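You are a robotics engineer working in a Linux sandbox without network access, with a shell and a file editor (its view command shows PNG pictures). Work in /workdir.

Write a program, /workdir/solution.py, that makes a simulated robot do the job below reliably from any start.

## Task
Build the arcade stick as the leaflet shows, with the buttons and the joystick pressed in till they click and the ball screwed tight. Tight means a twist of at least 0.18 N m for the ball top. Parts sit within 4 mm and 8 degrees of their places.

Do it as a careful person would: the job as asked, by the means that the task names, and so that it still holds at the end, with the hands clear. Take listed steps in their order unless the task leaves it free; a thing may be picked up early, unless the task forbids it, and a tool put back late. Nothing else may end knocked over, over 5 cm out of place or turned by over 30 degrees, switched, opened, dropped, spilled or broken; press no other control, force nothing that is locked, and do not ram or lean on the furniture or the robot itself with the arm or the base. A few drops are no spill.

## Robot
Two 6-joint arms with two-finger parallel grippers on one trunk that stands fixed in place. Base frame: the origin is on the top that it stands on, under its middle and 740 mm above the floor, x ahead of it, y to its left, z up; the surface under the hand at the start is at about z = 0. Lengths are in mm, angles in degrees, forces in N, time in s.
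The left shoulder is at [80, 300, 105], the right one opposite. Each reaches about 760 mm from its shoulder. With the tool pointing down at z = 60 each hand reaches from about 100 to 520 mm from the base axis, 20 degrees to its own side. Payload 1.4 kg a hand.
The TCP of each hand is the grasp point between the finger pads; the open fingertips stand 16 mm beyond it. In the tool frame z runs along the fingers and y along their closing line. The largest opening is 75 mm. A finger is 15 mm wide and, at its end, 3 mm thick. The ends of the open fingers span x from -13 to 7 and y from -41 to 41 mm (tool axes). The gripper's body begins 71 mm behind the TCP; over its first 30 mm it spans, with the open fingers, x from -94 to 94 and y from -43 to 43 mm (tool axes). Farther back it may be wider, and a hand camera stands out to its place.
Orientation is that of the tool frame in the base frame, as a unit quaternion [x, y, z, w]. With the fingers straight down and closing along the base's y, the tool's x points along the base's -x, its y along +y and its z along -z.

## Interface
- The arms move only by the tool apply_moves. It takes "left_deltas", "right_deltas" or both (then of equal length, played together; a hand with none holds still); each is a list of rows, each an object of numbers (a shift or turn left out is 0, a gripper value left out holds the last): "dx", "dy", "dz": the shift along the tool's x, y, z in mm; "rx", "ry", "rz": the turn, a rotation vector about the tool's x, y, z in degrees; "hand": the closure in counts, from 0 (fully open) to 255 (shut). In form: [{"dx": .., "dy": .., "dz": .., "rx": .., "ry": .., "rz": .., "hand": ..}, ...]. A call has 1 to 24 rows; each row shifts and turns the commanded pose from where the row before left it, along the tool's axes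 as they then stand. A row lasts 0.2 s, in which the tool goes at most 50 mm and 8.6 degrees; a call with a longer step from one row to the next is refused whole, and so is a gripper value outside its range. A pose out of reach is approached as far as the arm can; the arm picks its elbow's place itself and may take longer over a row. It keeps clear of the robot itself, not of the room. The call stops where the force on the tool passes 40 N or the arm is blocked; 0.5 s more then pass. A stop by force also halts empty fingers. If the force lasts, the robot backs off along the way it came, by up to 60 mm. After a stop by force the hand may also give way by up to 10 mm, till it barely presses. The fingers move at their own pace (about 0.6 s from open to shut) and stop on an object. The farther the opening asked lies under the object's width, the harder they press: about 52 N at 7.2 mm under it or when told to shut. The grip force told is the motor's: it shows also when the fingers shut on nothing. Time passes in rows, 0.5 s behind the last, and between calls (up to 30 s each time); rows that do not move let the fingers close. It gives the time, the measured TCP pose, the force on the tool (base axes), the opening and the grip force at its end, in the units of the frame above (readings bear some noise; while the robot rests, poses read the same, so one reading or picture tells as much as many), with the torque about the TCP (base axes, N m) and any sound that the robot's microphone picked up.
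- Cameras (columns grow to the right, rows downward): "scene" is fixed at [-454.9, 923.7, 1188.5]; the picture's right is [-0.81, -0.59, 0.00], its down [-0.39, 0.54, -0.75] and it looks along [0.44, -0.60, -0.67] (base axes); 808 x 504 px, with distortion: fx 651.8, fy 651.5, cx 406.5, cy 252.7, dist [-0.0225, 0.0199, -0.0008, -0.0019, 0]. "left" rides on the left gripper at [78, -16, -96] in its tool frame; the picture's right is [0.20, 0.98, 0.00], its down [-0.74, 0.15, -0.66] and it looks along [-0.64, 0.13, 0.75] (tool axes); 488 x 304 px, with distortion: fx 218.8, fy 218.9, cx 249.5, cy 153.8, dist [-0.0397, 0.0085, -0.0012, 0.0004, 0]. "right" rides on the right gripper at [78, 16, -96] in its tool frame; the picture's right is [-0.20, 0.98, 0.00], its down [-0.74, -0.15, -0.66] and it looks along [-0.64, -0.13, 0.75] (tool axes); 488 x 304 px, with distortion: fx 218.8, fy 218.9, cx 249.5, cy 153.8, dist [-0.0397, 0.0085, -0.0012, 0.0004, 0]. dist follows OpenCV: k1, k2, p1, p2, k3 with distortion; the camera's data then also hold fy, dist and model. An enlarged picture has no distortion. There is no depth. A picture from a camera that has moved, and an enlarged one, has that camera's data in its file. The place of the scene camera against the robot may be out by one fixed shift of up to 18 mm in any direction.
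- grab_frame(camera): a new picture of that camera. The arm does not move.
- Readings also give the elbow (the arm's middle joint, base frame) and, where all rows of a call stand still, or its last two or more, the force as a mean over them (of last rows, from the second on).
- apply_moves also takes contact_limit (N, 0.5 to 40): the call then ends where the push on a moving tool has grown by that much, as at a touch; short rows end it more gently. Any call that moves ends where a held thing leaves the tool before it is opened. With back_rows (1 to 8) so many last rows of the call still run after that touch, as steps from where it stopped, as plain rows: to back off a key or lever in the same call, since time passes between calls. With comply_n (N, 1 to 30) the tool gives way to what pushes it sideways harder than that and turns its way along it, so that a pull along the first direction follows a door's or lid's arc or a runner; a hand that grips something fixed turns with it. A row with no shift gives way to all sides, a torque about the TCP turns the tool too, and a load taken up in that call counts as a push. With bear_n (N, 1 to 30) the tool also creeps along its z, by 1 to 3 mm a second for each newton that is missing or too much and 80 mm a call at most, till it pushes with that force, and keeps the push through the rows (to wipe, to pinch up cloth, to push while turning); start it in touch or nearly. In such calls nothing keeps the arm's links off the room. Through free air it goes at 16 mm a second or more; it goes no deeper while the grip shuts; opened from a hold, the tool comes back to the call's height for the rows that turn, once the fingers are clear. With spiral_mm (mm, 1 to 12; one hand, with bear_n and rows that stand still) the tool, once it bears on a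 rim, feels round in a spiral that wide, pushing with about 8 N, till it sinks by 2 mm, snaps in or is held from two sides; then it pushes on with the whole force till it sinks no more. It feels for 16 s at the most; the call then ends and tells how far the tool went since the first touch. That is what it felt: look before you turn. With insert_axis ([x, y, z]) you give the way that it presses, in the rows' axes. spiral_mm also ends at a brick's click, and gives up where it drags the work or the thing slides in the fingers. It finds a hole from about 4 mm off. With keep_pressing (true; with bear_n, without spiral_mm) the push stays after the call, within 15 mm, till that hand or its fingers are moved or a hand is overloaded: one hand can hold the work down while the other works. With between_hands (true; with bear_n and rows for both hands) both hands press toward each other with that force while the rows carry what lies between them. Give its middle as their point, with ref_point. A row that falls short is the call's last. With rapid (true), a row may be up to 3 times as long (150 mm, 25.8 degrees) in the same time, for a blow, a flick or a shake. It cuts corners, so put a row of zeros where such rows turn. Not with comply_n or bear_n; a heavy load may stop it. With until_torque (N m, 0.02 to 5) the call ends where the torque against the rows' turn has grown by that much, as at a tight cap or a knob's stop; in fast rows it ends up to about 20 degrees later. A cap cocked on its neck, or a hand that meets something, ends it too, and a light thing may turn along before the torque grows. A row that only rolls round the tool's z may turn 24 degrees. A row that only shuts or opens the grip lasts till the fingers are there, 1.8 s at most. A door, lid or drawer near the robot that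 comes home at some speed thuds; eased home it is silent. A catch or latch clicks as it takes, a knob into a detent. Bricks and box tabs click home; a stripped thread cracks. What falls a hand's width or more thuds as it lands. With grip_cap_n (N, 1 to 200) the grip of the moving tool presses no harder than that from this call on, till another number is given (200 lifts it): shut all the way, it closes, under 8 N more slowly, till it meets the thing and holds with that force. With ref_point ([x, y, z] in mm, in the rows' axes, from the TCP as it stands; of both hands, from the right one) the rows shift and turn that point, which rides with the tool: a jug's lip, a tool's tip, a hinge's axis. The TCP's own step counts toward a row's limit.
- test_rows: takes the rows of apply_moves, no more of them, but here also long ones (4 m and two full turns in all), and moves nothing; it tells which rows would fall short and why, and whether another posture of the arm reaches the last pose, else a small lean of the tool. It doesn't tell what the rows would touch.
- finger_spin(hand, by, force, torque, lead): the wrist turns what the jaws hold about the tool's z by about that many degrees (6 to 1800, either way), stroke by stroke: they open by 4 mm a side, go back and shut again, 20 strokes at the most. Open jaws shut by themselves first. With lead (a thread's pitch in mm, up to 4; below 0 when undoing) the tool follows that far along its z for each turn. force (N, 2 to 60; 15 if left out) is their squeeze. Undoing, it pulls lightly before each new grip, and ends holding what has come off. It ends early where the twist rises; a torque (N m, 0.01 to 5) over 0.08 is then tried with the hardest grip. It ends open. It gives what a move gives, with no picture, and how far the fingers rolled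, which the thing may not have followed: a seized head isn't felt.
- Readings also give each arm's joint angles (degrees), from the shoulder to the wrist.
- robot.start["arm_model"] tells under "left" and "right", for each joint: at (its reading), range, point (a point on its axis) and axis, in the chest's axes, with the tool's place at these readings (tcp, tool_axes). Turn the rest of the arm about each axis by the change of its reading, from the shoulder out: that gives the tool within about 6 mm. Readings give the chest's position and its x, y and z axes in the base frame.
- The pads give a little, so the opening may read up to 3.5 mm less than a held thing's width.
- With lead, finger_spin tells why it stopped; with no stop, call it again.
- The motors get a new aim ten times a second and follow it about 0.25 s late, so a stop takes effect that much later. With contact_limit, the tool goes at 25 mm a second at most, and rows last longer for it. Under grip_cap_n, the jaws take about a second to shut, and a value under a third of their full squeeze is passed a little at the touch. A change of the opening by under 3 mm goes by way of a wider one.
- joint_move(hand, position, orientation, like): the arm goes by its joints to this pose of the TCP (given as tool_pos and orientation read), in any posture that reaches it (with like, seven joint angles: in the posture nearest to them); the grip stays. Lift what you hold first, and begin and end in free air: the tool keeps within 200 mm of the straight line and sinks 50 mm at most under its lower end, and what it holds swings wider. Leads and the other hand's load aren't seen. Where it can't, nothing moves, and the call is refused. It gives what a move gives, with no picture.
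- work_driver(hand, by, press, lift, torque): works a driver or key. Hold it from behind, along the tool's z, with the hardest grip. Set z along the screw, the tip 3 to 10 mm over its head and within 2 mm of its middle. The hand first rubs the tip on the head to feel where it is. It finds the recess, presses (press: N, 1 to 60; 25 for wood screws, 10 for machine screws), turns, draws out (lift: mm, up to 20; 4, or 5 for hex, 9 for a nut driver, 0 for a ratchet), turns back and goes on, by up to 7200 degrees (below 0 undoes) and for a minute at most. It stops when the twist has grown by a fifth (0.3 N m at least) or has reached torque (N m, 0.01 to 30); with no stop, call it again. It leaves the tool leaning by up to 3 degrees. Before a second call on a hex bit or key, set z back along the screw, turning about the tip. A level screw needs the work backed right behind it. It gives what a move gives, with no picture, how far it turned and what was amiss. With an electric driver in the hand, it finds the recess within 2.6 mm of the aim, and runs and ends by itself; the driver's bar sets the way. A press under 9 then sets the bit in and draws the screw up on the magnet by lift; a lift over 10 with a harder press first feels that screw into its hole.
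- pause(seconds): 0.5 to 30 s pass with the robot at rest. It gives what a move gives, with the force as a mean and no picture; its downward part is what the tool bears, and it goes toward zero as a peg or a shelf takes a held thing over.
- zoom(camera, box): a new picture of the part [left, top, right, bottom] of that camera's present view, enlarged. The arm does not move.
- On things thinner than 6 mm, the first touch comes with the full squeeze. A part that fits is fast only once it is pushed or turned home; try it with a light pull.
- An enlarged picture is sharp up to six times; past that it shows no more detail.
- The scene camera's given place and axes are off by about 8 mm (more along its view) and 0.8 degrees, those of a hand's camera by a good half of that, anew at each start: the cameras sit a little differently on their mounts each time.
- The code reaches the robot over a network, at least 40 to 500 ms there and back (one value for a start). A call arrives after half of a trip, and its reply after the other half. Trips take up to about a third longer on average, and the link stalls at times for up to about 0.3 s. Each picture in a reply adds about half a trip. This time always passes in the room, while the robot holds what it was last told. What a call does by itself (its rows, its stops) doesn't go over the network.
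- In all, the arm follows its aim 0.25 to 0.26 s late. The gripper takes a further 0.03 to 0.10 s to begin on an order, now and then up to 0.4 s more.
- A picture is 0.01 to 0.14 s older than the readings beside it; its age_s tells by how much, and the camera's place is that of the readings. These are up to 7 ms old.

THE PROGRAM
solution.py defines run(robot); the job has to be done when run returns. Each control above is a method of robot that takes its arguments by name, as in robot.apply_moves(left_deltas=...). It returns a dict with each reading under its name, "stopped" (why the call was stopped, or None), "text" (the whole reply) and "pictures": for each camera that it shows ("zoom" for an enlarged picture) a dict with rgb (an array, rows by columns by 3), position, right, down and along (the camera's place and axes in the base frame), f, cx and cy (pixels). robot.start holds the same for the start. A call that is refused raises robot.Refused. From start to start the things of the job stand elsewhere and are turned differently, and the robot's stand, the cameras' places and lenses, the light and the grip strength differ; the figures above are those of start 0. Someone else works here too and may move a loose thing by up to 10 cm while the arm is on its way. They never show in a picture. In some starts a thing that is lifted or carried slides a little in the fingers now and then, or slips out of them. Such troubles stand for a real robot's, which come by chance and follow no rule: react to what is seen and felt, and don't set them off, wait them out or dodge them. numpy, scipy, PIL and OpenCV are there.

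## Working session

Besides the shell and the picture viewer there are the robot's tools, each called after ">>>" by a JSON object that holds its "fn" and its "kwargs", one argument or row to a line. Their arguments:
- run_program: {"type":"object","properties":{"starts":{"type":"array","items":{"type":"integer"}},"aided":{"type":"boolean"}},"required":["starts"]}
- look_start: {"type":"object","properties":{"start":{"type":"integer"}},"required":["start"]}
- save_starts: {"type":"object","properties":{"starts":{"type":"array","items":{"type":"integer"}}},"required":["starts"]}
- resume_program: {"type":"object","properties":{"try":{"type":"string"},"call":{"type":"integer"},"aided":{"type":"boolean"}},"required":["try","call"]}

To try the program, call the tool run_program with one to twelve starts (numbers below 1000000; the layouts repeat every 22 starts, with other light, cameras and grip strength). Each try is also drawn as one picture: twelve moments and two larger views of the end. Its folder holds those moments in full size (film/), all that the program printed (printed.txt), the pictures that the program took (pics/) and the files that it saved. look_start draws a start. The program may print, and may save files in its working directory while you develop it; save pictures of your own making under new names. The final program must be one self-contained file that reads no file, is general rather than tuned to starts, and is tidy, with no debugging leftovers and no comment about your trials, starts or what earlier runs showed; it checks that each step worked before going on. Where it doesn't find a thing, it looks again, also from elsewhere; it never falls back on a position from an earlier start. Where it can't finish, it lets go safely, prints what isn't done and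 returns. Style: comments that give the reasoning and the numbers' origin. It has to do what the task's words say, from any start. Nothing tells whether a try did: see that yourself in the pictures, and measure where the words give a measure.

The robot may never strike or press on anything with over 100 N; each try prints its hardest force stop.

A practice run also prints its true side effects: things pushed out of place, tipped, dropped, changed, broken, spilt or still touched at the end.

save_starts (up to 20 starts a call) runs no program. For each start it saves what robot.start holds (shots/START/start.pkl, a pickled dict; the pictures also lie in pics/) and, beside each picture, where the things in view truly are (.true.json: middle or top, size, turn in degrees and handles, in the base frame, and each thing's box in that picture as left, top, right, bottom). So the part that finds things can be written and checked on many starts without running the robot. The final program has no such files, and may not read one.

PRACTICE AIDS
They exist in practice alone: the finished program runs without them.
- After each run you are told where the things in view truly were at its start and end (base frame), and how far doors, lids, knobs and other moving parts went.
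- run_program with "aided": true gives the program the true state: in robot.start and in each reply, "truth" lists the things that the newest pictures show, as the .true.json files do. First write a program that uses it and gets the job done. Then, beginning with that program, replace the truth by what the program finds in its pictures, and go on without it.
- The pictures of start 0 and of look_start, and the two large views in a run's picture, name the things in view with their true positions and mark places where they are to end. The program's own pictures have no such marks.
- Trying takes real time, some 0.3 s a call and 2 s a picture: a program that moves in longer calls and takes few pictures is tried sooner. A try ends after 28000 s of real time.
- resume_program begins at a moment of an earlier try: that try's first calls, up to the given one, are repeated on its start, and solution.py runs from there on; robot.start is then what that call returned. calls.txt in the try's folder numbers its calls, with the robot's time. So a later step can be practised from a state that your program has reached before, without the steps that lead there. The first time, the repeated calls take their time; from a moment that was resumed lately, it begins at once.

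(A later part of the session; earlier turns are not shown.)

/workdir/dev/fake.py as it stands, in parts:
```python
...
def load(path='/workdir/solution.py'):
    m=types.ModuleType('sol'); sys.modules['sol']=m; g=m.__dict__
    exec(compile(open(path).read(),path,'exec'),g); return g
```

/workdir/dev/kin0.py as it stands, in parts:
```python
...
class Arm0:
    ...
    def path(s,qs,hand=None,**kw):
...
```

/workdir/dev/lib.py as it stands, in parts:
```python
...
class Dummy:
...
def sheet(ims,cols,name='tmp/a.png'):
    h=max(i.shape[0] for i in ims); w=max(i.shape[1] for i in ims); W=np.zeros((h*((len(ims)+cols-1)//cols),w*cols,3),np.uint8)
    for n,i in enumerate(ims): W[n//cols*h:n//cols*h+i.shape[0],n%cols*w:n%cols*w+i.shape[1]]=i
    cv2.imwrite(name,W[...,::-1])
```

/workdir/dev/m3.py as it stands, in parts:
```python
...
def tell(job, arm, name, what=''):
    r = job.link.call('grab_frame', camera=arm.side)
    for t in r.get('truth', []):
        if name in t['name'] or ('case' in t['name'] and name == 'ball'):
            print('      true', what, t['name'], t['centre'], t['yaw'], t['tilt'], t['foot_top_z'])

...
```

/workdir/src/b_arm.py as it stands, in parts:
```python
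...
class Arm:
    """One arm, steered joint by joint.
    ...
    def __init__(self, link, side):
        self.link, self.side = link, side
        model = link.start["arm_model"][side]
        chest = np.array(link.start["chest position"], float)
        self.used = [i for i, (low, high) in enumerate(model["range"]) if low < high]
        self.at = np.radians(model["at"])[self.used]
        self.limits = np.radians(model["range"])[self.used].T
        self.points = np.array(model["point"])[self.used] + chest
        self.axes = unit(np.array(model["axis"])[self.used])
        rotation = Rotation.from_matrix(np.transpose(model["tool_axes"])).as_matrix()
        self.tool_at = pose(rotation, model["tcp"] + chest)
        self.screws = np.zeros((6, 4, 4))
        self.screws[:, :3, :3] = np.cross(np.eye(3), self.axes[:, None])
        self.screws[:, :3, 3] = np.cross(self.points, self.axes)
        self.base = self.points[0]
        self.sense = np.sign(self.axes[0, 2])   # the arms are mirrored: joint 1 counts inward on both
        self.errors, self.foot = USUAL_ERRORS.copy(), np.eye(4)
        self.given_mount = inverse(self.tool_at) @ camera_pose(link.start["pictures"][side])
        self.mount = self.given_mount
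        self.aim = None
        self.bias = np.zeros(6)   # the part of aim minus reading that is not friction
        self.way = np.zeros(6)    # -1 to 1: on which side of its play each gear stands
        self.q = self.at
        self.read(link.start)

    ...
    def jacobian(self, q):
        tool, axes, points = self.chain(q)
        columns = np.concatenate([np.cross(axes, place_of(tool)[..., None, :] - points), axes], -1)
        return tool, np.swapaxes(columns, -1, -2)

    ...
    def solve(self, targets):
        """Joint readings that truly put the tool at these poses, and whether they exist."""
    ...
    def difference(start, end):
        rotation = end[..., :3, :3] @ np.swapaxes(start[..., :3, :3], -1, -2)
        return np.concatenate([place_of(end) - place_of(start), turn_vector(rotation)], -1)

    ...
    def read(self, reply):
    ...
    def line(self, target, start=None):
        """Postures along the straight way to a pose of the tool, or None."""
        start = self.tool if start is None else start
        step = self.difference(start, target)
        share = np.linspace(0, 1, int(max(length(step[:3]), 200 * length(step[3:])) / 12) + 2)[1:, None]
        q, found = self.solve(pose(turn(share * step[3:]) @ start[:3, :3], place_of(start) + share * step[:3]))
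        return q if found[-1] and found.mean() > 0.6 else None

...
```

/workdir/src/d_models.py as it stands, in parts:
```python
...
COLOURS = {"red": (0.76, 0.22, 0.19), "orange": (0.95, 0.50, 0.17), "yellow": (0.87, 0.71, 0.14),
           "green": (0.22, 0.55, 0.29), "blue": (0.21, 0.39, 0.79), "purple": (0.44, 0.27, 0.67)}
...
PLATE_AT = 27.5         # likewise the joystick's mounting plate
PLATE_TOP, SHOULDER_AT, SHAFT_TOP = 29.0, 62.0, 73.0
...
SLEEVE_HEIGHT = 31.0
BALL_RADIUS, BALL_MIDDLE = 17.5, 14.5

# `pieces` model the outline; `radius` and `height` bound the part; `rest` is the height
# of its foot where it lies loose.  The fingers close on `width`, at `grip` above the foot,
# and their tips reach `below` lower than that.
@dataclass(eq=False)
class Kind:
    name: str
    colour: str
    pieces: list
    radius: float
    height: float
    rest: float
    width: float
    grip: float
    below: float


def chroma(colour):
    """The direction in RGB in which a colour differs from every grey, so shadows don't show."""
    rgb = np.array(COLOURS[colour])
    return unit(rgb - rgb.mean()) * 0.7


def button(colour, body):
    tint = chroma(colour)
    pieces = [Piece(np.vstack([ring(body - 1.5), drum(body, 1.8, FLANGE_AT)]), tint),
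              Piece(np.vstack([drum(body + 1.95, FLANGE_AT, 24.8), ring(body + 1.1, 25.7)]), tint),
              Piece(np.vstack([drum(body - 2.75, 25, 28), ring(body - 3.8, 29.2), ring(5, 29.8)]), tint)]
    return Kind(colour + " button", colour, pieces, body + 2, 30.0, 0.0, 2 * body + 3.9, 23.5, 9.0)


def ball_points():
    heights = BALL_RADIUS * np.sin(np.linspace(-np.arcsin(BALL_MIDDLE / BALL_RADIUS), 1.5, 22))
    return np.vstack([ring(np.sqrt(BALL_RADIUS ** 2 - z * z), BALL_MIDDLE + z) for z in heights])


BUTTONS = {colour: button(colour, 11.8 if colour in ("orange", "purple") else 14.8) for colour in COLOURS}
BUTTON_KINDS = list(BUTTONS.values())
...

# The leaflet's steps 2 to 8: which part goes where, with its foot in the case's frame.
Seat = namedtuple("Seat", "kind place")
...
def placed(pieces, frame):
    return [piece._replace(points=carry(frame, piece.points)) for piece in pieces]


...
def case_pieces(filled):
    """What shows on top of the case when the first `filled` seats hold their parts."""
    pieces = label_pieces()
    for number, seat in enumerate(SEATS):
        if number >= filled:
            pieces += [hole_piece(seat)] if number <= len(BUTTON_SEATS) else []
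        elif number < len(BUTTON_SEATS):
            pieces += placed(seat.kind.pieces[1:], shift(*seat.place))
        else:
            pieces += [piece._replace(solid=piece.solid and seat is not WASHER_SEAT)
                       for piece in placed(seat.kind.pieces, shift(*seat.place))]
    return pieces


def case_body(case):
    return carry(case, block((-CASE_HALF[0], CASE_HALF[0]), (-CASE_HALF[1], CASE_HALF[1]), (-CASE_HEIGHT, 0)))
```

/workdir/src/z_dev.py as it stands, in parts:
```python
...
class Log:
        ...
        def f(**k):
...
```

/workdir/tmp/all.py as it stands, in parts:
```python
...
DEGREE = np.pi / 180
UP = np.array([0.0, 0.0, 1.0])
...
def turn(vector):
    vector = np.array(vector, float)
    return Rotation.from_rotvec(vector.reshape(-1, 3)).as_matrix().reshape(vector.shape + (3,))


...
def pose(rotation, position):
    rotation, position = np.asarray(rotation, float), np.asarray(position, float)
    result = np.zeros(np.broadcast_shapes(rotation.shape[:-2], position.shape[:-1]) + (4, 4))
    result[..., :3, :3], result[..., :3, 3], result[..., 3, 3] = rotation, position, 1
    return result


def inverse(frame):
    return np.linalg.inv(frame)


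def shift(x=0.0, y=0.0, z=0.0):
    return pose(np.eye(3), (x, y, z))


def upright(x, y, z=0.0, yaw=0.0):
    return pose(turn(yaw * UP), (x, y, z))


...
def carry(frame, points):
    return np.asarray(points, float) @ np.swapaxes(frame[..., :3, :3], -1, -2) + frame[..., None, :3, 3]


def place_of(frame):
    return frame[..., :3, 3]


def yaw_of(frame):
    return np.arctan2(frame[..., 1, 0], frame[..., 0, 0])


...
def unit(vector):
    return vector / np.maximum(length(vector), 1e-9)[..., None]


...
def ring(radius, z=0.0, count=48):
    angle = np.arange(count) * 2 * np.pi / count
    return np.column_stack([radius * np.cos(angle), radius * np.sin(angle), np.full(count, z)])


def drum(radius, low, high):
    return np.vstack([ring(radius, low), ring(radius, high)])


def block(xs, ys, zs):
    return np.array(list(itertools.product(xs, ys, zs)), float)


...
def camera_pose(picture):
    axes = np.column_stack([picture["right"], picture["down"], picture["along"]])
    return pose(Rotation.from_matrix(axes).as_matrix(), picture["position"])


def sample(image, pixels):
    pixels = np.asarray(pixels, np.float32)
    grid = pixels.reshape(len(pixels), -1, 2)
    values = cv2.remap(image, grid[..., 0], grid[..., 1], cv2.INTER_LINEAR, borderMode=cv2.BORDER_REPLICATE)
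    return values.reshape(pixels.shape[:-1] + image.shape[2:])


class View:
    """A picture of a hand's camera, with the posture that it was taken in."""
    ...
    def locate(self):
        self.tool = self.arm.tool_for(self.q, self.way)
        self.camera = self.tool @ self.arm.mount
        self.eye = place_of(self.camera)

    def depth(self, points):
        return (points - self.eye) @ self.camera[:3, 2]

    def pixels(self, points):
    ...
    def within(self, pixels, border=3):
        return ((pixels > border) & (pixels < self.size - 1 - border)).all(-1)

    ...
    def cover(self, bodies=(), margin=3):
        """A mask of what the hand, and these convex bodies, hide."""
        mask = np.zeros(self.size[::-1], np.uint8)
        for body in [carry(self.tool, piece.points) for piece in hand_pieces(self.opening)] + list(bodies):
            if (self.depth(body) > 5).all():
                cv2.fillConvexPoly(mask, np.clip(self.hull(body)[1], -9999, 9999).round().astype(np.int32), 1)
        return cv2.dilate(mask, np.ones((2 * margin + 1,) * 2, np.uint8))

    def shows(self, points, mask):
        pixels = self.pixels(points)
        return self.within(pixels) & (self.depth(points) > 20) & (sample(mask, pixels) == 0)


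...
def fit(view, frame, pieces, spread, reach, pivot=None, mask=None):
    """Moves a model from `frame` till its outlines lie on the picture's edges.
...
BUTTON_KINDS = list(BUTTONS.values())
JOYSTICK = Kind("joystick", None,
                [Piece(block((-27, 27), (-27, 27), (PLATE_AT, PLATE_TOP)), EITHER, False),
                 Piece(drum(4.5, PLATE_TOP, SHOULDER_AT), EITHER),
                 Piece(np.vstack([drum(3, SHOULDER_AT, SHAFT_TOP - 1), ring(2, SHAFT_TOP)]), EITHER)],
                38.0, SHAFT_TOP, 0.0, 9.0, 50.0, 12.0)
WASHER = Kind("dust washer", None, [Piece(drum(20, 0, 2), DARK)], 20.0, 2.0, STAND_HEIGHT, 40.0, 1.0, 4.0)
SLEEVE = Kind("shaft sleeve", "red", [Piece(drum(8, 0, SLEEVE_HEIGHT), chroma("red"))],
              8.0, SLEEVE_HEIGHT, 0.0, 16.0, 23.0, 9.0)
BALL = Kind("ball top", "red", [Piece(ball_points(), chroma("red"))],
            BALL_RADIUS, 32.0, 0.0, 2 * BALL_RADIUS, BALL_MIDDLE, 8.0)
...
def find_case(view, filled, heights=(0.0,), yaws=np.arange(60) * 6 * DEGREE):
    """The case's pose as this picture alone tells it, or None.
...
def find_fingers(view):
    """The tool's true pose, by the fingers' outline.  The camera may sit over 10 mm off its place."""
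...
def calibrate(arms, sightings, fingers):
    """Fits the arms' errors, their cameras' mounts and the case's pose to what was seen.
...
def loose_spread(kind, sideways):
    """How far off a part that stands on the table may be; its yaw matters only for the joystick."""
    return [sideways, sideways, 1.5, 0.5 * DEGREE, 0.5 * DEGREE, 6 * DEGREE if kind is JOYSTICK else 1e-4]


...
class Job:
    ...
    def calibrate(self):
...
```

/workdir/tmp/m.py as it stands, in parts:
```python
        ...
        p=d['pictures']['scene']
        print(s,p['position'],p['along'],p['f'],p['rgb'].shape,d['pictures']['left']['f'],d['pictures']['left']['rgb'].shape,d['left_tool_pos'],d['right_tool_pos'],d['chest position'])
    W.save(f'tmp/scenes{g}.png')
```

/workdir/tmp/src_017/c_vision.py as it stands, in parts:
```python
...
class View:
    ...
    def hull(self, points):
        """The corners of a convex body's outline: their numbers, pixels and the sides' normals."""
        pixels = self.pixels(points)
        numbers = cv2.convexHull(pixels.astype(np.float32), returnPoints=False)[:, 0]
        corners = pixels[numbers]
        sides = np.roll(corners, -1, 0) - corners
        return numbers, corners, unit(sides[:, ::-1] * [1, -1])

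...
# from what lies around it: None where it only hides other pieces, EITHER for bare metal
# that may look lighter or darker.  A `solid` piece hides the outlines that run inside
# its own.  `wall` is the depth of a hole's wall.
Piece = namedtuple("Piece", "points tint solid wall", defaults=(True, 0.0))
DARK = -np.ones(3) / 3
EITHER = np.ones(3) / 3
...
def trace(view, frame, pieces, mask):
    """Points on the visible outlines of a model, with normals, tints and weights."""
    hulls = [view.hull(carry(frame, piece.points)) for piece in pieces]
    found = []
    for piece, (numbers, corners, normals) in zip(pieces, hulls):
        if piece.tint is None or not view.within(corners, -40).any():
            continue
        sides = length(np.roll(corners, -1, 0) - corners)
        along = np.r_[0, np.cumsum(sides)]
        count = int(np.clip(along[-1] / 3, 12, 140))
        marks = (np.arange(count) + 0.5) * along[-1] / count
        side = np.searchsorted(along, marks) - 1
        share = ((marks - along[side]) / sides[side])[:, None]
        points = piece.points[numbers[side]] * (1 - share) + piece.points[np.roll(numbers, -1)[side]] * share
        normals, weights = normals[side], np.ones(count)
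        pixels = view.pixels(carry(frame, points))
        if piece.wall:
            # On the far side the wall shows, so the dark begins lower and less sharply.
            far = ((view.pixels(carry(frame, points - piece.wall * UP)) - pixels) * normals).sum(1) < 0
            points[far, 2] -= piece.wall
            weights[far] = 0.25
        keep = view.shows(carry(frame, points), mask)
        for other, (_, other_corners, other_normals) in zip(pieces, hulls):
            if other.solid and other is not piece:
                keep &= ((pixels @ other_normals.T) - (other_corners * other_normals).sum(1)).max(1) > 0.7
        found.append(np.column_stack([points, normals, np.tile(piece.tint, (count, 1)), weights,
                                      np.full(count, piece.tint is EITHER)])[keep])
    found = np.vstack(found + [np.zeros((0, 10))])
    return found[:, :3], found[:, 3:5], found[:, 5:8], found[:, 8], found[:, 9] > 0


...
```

```bash
cd /workdir; cat > dev/views.py <<'E'
"""Views from the old survey logs; each camera is placed by the case fit, so the truth holds as it is."""
exec(open('/workdir/dev/lib.py').read())
import os,copy
TRUTH=pickle.load(open('/workdir/tmp/truth.pkl','rb'))
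KINDS={k.name:k for k in BUTTON_KINDS+[JOYSTICK,WASHER,SLEEVE,BALL]}
def kind_of(t): return KINDS.get(t['name'].replace('arcade ','').replace('small ','').replace(' unit',''))
def load_old(start):
    st,calls=pickle.load(open(f'/workdir/runs/007_start{start}/log.pkl','rb'))
    arms={s:Arm(Dummy(st),s) for s in('left','right')}
    views=[]
    for c in calls:
        n,k,r=c[-3:]
        if isinstance(r,str): continue
        if 'left_tool_pos' in r:
            for a in arms.values(): a.read(r)
        if n=='grab_frame' and k['camera']!='scene':
            p=dict(r['pictures'][k['camera']])
            if np.ndim(p['rgb'])<3: p['rgb']=cv2.imdecode(np.frombuffer(p['rgb'],np.uint8),1)
            v=View(p,arms[k['camera']]); v.other_q=arms['left' if k['camera']=='right' else 'right'].q; views.append(v)
    cache=f'/workdir/tmp/old{start}.pkl'
    if not os.path.exists(cache):
        fingers=[]
        for a in arms.values():
            v=[v for v in views if v.arm is a][0]; f=find_fingers(v); fingers.append((v,f)); a.mount=inverse(f.pose)@v.camera
        sight=[]
        for v in views:
            v.locate(); f=find_case(v,0,(-20,0,20))
            if f: sight.append((v,f))
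        case,mis=calibrate(list(arms.values()),sight,fingers)
        pickle.dump((case,{s:(a.errors,a.mount,a.foot) for s,a in arms.items()}),open(cache,'wb'))
    case,models=pickle.load(open(cache,'rb'))
    for s,a in arms.items(): a.errors,a.mount,a.foot=models[s]
    for v in views: v.locate()
    T=TRUTH[start%22]; c=[t for t in T if 'case' in t['name']][0]
    fix=case@inverse(upright(*c['centre'][:2],52,c['yaw']*DEGREE))
    truth=[(kind_of(t),fix@upright(*t['centre'][:2],kind_of(t).rest,t['yaw']*DEGREE)) for t in T if kind_of(t)]
    return arms,views,case,truth
E
cat > tmp/x.py <<'E'
exec(open('dev/views.py').read())
ims=[]
for start in (1,10,15):
    arms,views,case,truth=load_old(start); print(start,len(views))
    for kind in (JOYSTICK,WASHER):
        fr=[f for k,f in truth if k is kind][0]; c=place_of(fr)+20*UP
        vs=[v for v in views if v.shows(c[None],v.cover())[0] and v.within(v.pixels(c),25)]
        vs.sort(key=lambda v:v.depth(c))
        for v in [vs[int(i)] for i in np.linspace(0,len(vs)-1,8)]:
            h=60*v.focal[0]/v.depth(c); u=v.pixels(c)
            M=np.array([[h/80,0,u[0]-h],[0,h/80,u[1]-h]])
            im=cv2.warpAffine(np.clip(v.image*200,0,255).astype(np.uint8),M,(160,160),flags=cv2.INTER_CUBIC|cv2.WARP_INVERSE_MAP)
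            cv2.putText(im,'%.2f'%(h/60),(2,12),0,.4,(255,0,0)); ims.append(im)
sheet(ims,8)
E
time python3 tmp/x.py
```

```text
Traceback (most recent call last):
  File "/workdir/tmp/x.py", line 4, in <module>
    arms,views,case,truth=load_old(start); print(start,len(views))
                          ~~~~~~~~^^^^^^^
  File "<string>", line 24, in load_old
IndexError: list index out of range

real	0m1.114s
user	0m0.726s
sys	0m0.198s
```

View /workdir/tmp/a.png

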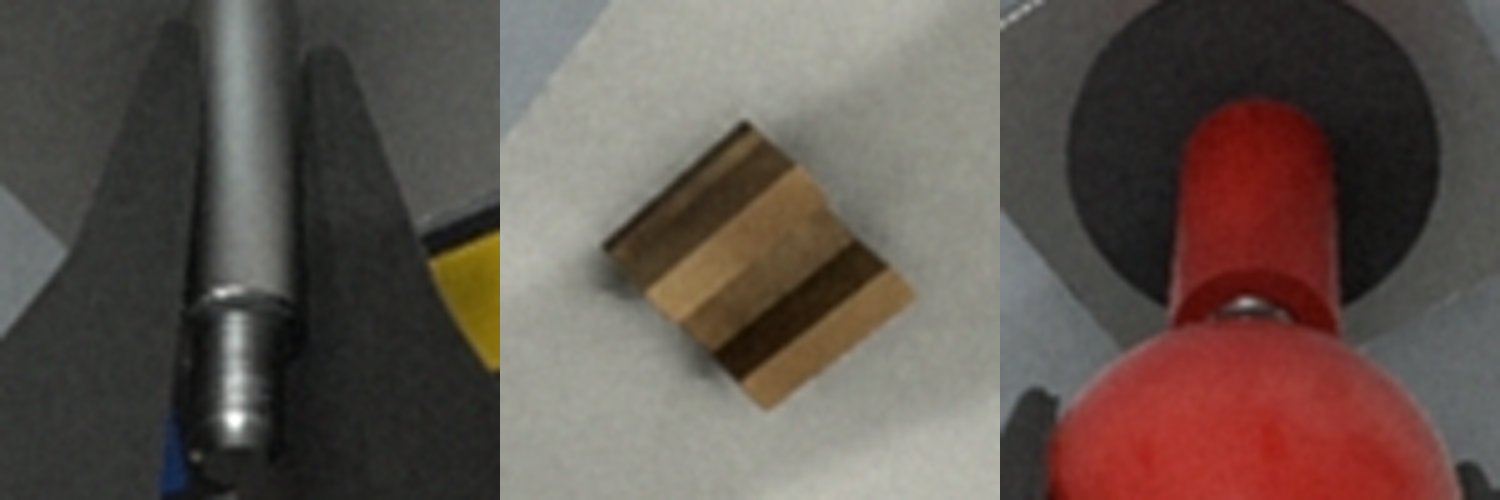

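```bash
cd /workdir; python3 - <<'E'
import pickle,collections
st,calls=pickle.load(open('runs/007_start1/log.pkl','rb'))
print(collections.Counter((c[0] if isinstance(c[0],str) else type(c[0]),str(c[1])[:20] if isinstance(c[1],str) else '',str(c[2].get('camera',''))) for c in calls if True) if False else [ (type(x),str(x)[:60]) for x in calls[2]])
print(collections.Counter((c[1],c[2].get('camera')) for c in calls) if isinstance(calls[0][1],str) else collections.Counter((c[0],c[1].get('camera')) for c in calls))
E
grep -l "007_start" tmp/*.py | head -3; sed -n 1,25p tmp/t3.py
```

```text
[(<class 'str'>, 'grab_frame'), (<class 'dict'>, "{'camera': 'right'}"), (<class 'dict'>, "{'stopped': None, 'text': 'taken', 'taken': '', 'truth': [{'"), (<class 'dict'>, "{'side': 'right', 'qc': array([ 0.86439789,  0.61442384,  0.")]
Counter({('apply_moves', None): 60, ('grab_frame', 'right'): 29, ('grab_frame', 'left'): 29, ('joint_move', None): 2})
tmp/a1.py
tmp/a2.py
tmp/k1.py
exec(open('dev/lib.py').read())
TR=pickle.load(open('tmp/truth.pkl','rb'))
for s in (1,10,15):
    st,calls=pickle.load(open(f'runs/007_start{s}/log.pkl','rb')); arms={k:Arm(Dummy(st),k) for k in('left','right')}
    fingers=[]
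    for a in arms.values():
        v=View(st['pictures'][a.side],a); f=find_fingers(v); fingers.append((v,f)); a.mount=inverse(f.pose)@v.camera
    views=[]
    for n,k,r,t in calls:
        if n=='grab_frame':
            a=arms[k['camera']]; p=r['pictures'][a.side]; T=camera_pose(p)@inverse(a.given_mount)
            for _ in range(2):
                F,J=a.jacobian(a.q); a.q=a.q+np.linalg.solve(J,a.difference(F,T))
            views.append(View(p,a))
        else: arms[t['side']].read(r)
    views=views[::3]; t=time.time(); S=[(v,find_case(v,0,(-20,0,20))) for v in views]; print(s,'found',[f and (f.count,round(float(f.support),2)) for v,f in S],round(time.time()-t,1))
    S=[x for x in S if x[1]]; t=time.time(); case,bad=calibrate(list(arms.values()),S,fingers); print('case',place_of(case),yaw_of(case)/DEGREE,np.array(list(bad.values())),round(time.time()-t,1))
    print([ (x['centre'],x['yaw']) for x in TR[s] if 'case' in x['name']])
    for a in arms.values(): print(a.errors.ravel()/DEGREE,untwist(inverse(a.given_mount)@a.mount)*[1,1,1,57,57,57])
    t=time.time(); E=[]; ims=[]
    for v in views:
        v.locate(); hid=v.cover([case_body(case)]); im=show(v)
        for sc,kind,T in find_coloured(v,hid):
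            C=[np.array(x['centre']) for x in TR[s] if x['name'].replace('arcade ','').replace('small ','')==kind.name]; d=min([place_of(T)[:2]-c[:2] for c in C],key=length); E.append(length(d))
            if length(d)>8: print('  odd',kind.name,place_of(T),sc)
```

```bash
cd /workdir; python3 - <<'E'
s=open('dev/views.py').read()
a=s.index("    for c in calls:"); b=s.index("    cache=")
s=s[:a]+'''    for n,k,r,t in calls:
        if n=='grab_frame':
            a=arms[k['camera']]; p=r['pictures'][a.side]; T=camera_pose(p)@inverse(a.given_mount)
            for _ in range(2):
                F,J=a.jacobian(a.q); a.q=a.q+np.linalg.solve(J,a.difference(F,T))
            v=View(p,a); v.other_q=arms['left' if a.side=='right' else 'right'].q; views.append(v)
        else:
            for a in arms.values(): a.read(r)
'''+s[b:]
s=s.replace("v=[v for v in views if v.arm is a][0]; f=","v=View(st['pictures'][a.side],a); v.opening=75; f=").replace("for v in views:\n            v.locate(); f=","for v in views[::3]:\n            v.locate(); f=")
open('dev/views.py','w').write(s)
E
time python3 tmp/x.py
```

```text
1 58
10 58
15 58
real	0m42.506s
user	0m40.690s
sys	0m0.543s
```

View /workdir/tmp/a.png

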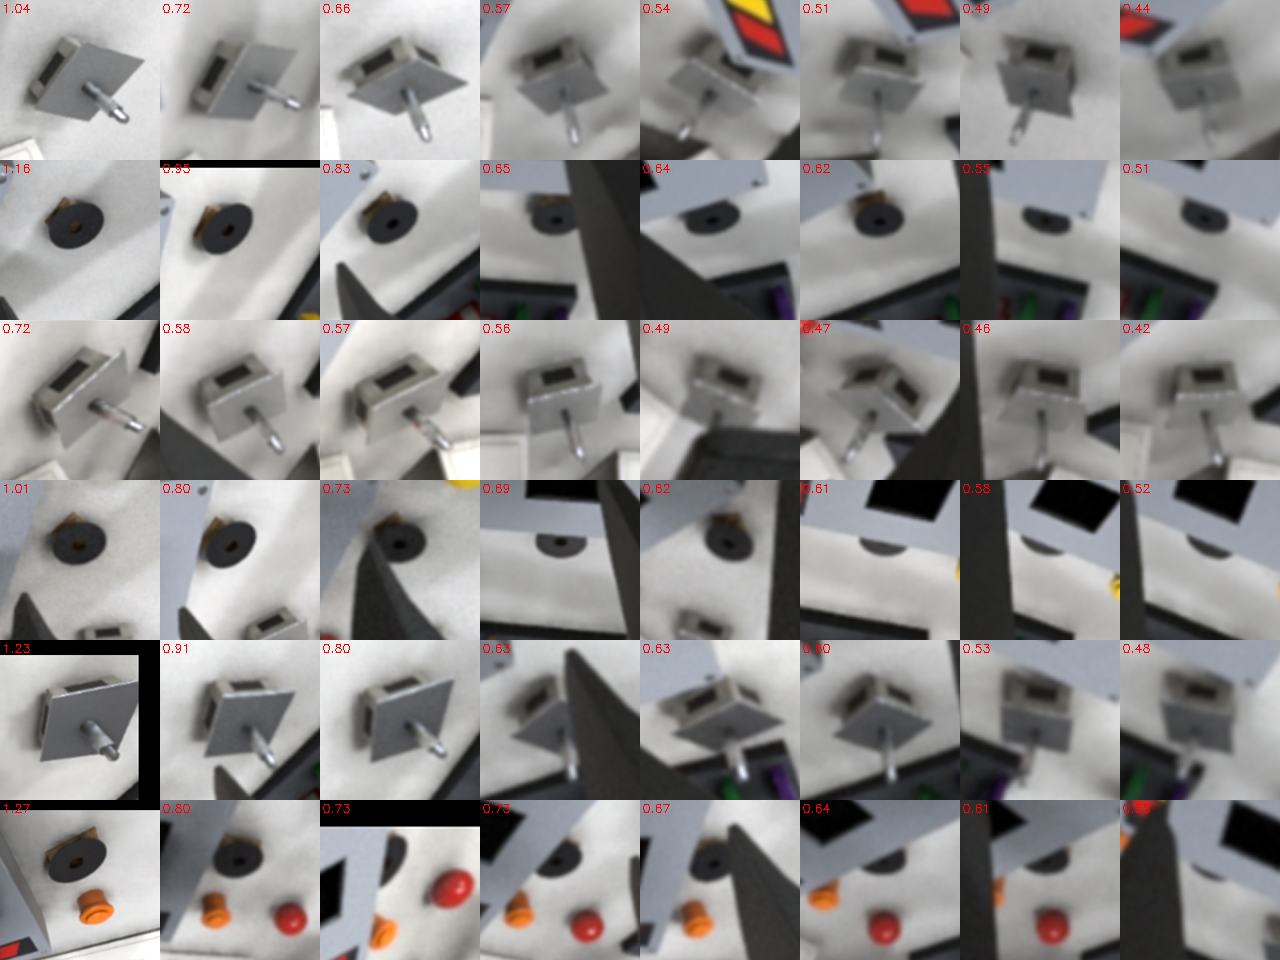

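```bash
cd /workdir; cat > tmp/x.py <<'E'
exec(open('dev/views.py').read())
ims=[]
for start in (1,10,15):
    arms,views,case,truth=load_old(start)
    fr=[f for k,f in truth if k is JOYSTICK][0]; c=place_of(fr)+20*UP
    vs=[v for v in views if v.shows(c[None],v.cover())[0] and v.within(v.pixels(c),25)]
    vs.sort(key=lambda v:v.depth(c))
    for v in vs[:4]:
        f=fit(v,fr,JOYSTICK.pieces,loose_spread(JOYSTICK,3),4); 
        best=max(range(4),key=lambda k:unit(v.eye-place_of(f.pose))@(f.pose@upright(0,0,0,k*np.pi/2))[:3,0])
        F=f.pose@upright(0,0,0,best*np.pi/2)
        yy,zz=np.meshgrid(np.arange(-30,30,.2),np.arange(35,-5,-.2))
        P=carry(F,np.stack([yy*0+22.3,yy,zz],-1).reshape(-1,3)).reshape(yy.shape+(3,))
        im=np.clip(sample(v.image,v.pixels(P))*220,0,255).astype(np.uint8).copy()
        for y in (-20,-10,0,10,20): cv2.line(im,(int((y+30)*5),0),(int((y+30)*5),200),(255,0,0),1)
        for z in (0,10,20,30): cv2.line(im,(0,int((35-z)*5)),(300,int((35-z)*5)),(0,0,255),1)
        cv2.putText(im,f'{best} {f.support:.2f}',(2,12),0,.45,(255,255,0)); ims.append(im)
sheet(ims,4)
E
python3 tmp/x.py
```

```text
(no output)
```

View /workdir/tmp/a.png

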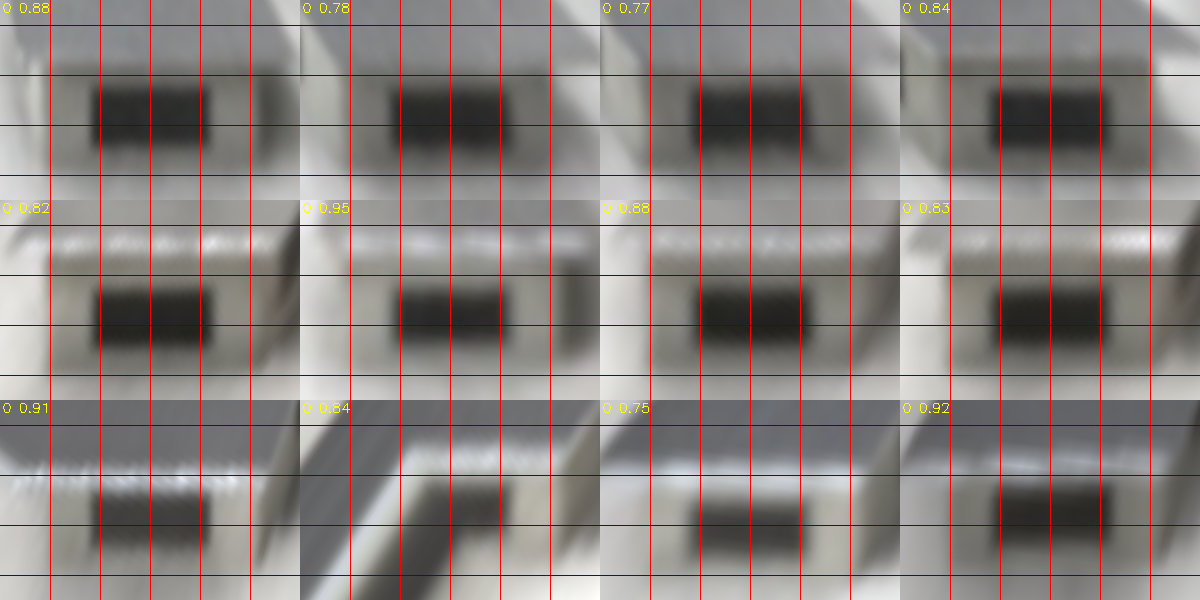

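```bash
cd /workdir; python3 - <<'E'
s=open('src/c_vision.py').read()
s=s.replace('''# that may look lighter or darker.  A `solid` piece hides the outlines that run inside
# its own.  `wall` is the depth of a hole's wall.
Piece = namedtuple("Piece", "points tint solid wall", defaults=(True, 0.0))''','''# that may look lighter or darker.  A `solid` piece hides all outlines that run inside
# its own, a flat one only those below it.  `wall` is the depth of a hole's wall.  A patch
# on a side shows only from where it `faces`.
Piece = namedtuple("Piece", "points tint solid wall faces", defaults=(True, 0.0, None))''')
s=s.replace('''        if piece.tint is None or not view.within(corners, -40).any():
            continue
''','''        if piece.tint is None or not view.within(corners, -40).any():
            continue
        if piece.faces is not None and unit(eye - piece.points[0]) @ piece.faces < 0.3:
            continue
''')
s=s.replace('''    hulls = [view.hull(carry(frame, piece.points)) for piece in pieces]
    found = []''','''    hulls = [view.hull(carry(frame, piece.points)) for piece in pieces]
    eye, found = carry(inverse(frame), [view.eye])[0], []''')
s=s.replace('''            if other.solid and other is not piece:
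                keep &= ((pixels @ other_normals.T) - (other_corners * other_normals).sum(1)).max(1) > 0.7''','''            above = other.faces is None and other.points[:, 2].min() > piece.points[:, 2].max() + 0.5
            if other is not piece and (other.solid or above):
                keep &= ((pixels @ other_normals.T) - (other_corners * other_normals).sum(1)).max(1) > 0.7''')
open('src/c_vision.py','w').write(s)

s=open('src/d_models.py').read()
a=s.index('# `pieces` model the outline'); b=s.index('def chroma')
s=s[:a]+'''
@dataclass(eq=False)
class Kind:
    """A kind of part.

    `pieces` model its outline; `radius` and `height` bound it.  The fingers close on
    `width`, at `grip` above the foot, and their tips reach `below` lower than that.
    `fallen` lists how else it can come to rest: the tilt of its axis and its middle's height.
    """
    name: str
    colour: str
    pieces: list
    radius: float
    height: float
    width: float
    grip: float
    below: float
    fallen: tuple = ()


'''+s[b:]
s=s.replace('''    return Kind(colour + " button", colour, pieces, body + 2, 30.0, 0.0, 2 * body + 3.9, 23.5, 9.0)''','''    # On its side it rests on the foot's rim and on the wider flange, which lifts the top by 5 degrees.
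    return Kind(colour + " button", colour, pieces, body + 2, 30.0, 2 * body + 3.9, 23.5, 9.0,
                ((85 * DEGREE, body + 1.3), (np.pi, 15.0)))''')
a=s.index('BUTTONS = {'); b=s.index("# The leaflet's steps")
s=s[:a]+'''def joystick_pieces():
    """Mounting plate, shaft, threaded stud, and the dark switch on each side of the body."""
    pieces = [Piece(block((-27, 27), (-27, 27), (PLATE_AT, PLATE_TOP)), EITHER, False),
              Piece(drum(4.5, PLATE_TOP, SHOULDER_AT), EITHER),
              Piece(np.vstack([drum(3, SHOULDER_AT, SHAFT_TOP - 1), ring(2, SHAFT_TOP)]), EITHER)]
    for side in turn(np.arange(4)[:, None] * np.pi / 2 * UP):
        pieces.append(Piece(block((22.3,), (-12, 12), (5.5, 17.5)) @ side.T, DARK, False, faces=side[:, 0]))
    return pieces


BUTTONS = {colour: button(colour, 11.8 if colour in ("orange", "purple") else 14.8) for colour in COLOURS}
BUTTON_KINDS = list(BUTTONS.values())
JOYSTICK = Kind("joystick", None, joystick_pieces(), 38.0, SHAFT_TOP, 9.0, 50.0, 12.0)
WASHER = Kind("dust washer", None, [Piece(drum(20, 0, 2), DARK)], 20.0, 2.0, 40.0, 1.0, 6.0)
SLEEVE = Kind("shaft sleeve", "red", [Piece(drum(8, 0, SLEEVE_HEIGHT), chroma("red"))],
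              8.0, SLEEVE_HEIGHT, 16.0, 23.0, 9.0, ((np.pi / 2, 8.0),))
BALL = Kind("ball top", "red", [Piece(ball_points(), chroma("red"))],
            BALL_RADIUS, 32.0, 2 * BALL_RADIUS, BALL_MIDDLE, 9.0)
KINDS = BUTTON_KINDS + [JOYSTICK, WASHER, SLEEVE, BALL]

'''+s[b:]
s=s.replace('''                       for piece in placed(seat.kind.pieces, shift(*seat.place))]''','''                       for piece in placed(seat.kind.pieces, shift(*seat.place)) if piece.faces is None]''')
open('src/d_models.py','w').write(s)
E
sed -i 's/^KINDS={k.name.*/NAMED={k.name:k for k in KINDS}/; s/return KINDS.get/return NAMED.get/; s/kind_of(t).rest/14*(kind_of(t) is WASHER)/' dev/views.py
cat > tmp/x.py <<'E'
exec(open('dev/views.py').read())
for start in (1,10,15):
    arms,views,case,truth=load_old(start)
    fr=[f for k,f in truth if k is JOYSTICK][0]; c=place_of(fr)+20*UP
    print(start,yaw_of(fr)/DEGREE)
    for k in range(4):
        out=[]
        for v in views:
            p=JOYSTICK.pieces[3+k]; m=v.cover([case_body(case)]); P=carry(fr,p.points.mean(0)[None]-[0,0,2])
            if unit(v.eye-P[0])@(fr[:3,:3]@p.faces)>0.45 and v.shows(P,m)[0]: out.append(sample(v.image,v.pixels(P)).mean())
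        print(k,len(out),np.round(out[:14],2))
E
python3 tmp/x.py
```

```text
1 -131.4939177144447
0 27 [0.18 0.18 0.18 0.18 0.16 0.19 0.16 0.18 0.16 0.15 0.19 0.19 0.18 0.16]
1 0 []
2 0 []
3 1 [0.26]
10 -152.52224552623508
0 16 [0.18 0.14 0.16 0.17 0.15 0.16 0.16 0.15 0.14 0.19 0.18 0.17 0.15 0.17]
1 7 [0.11 0.14 0.19 0.15 0.17 0.18 0.13]
2 0 []
3 0 []
15 -157.85464611470954
0 6 [0.27 0.38 0.29 0.23 0.28 0.22]
1 13 [0.13 0.15 0.13 0.15 0.14 0.14 0.16 0.16 0.15 0.18 0.15 0.2  0.14]
2 0 []
3 0 []
```

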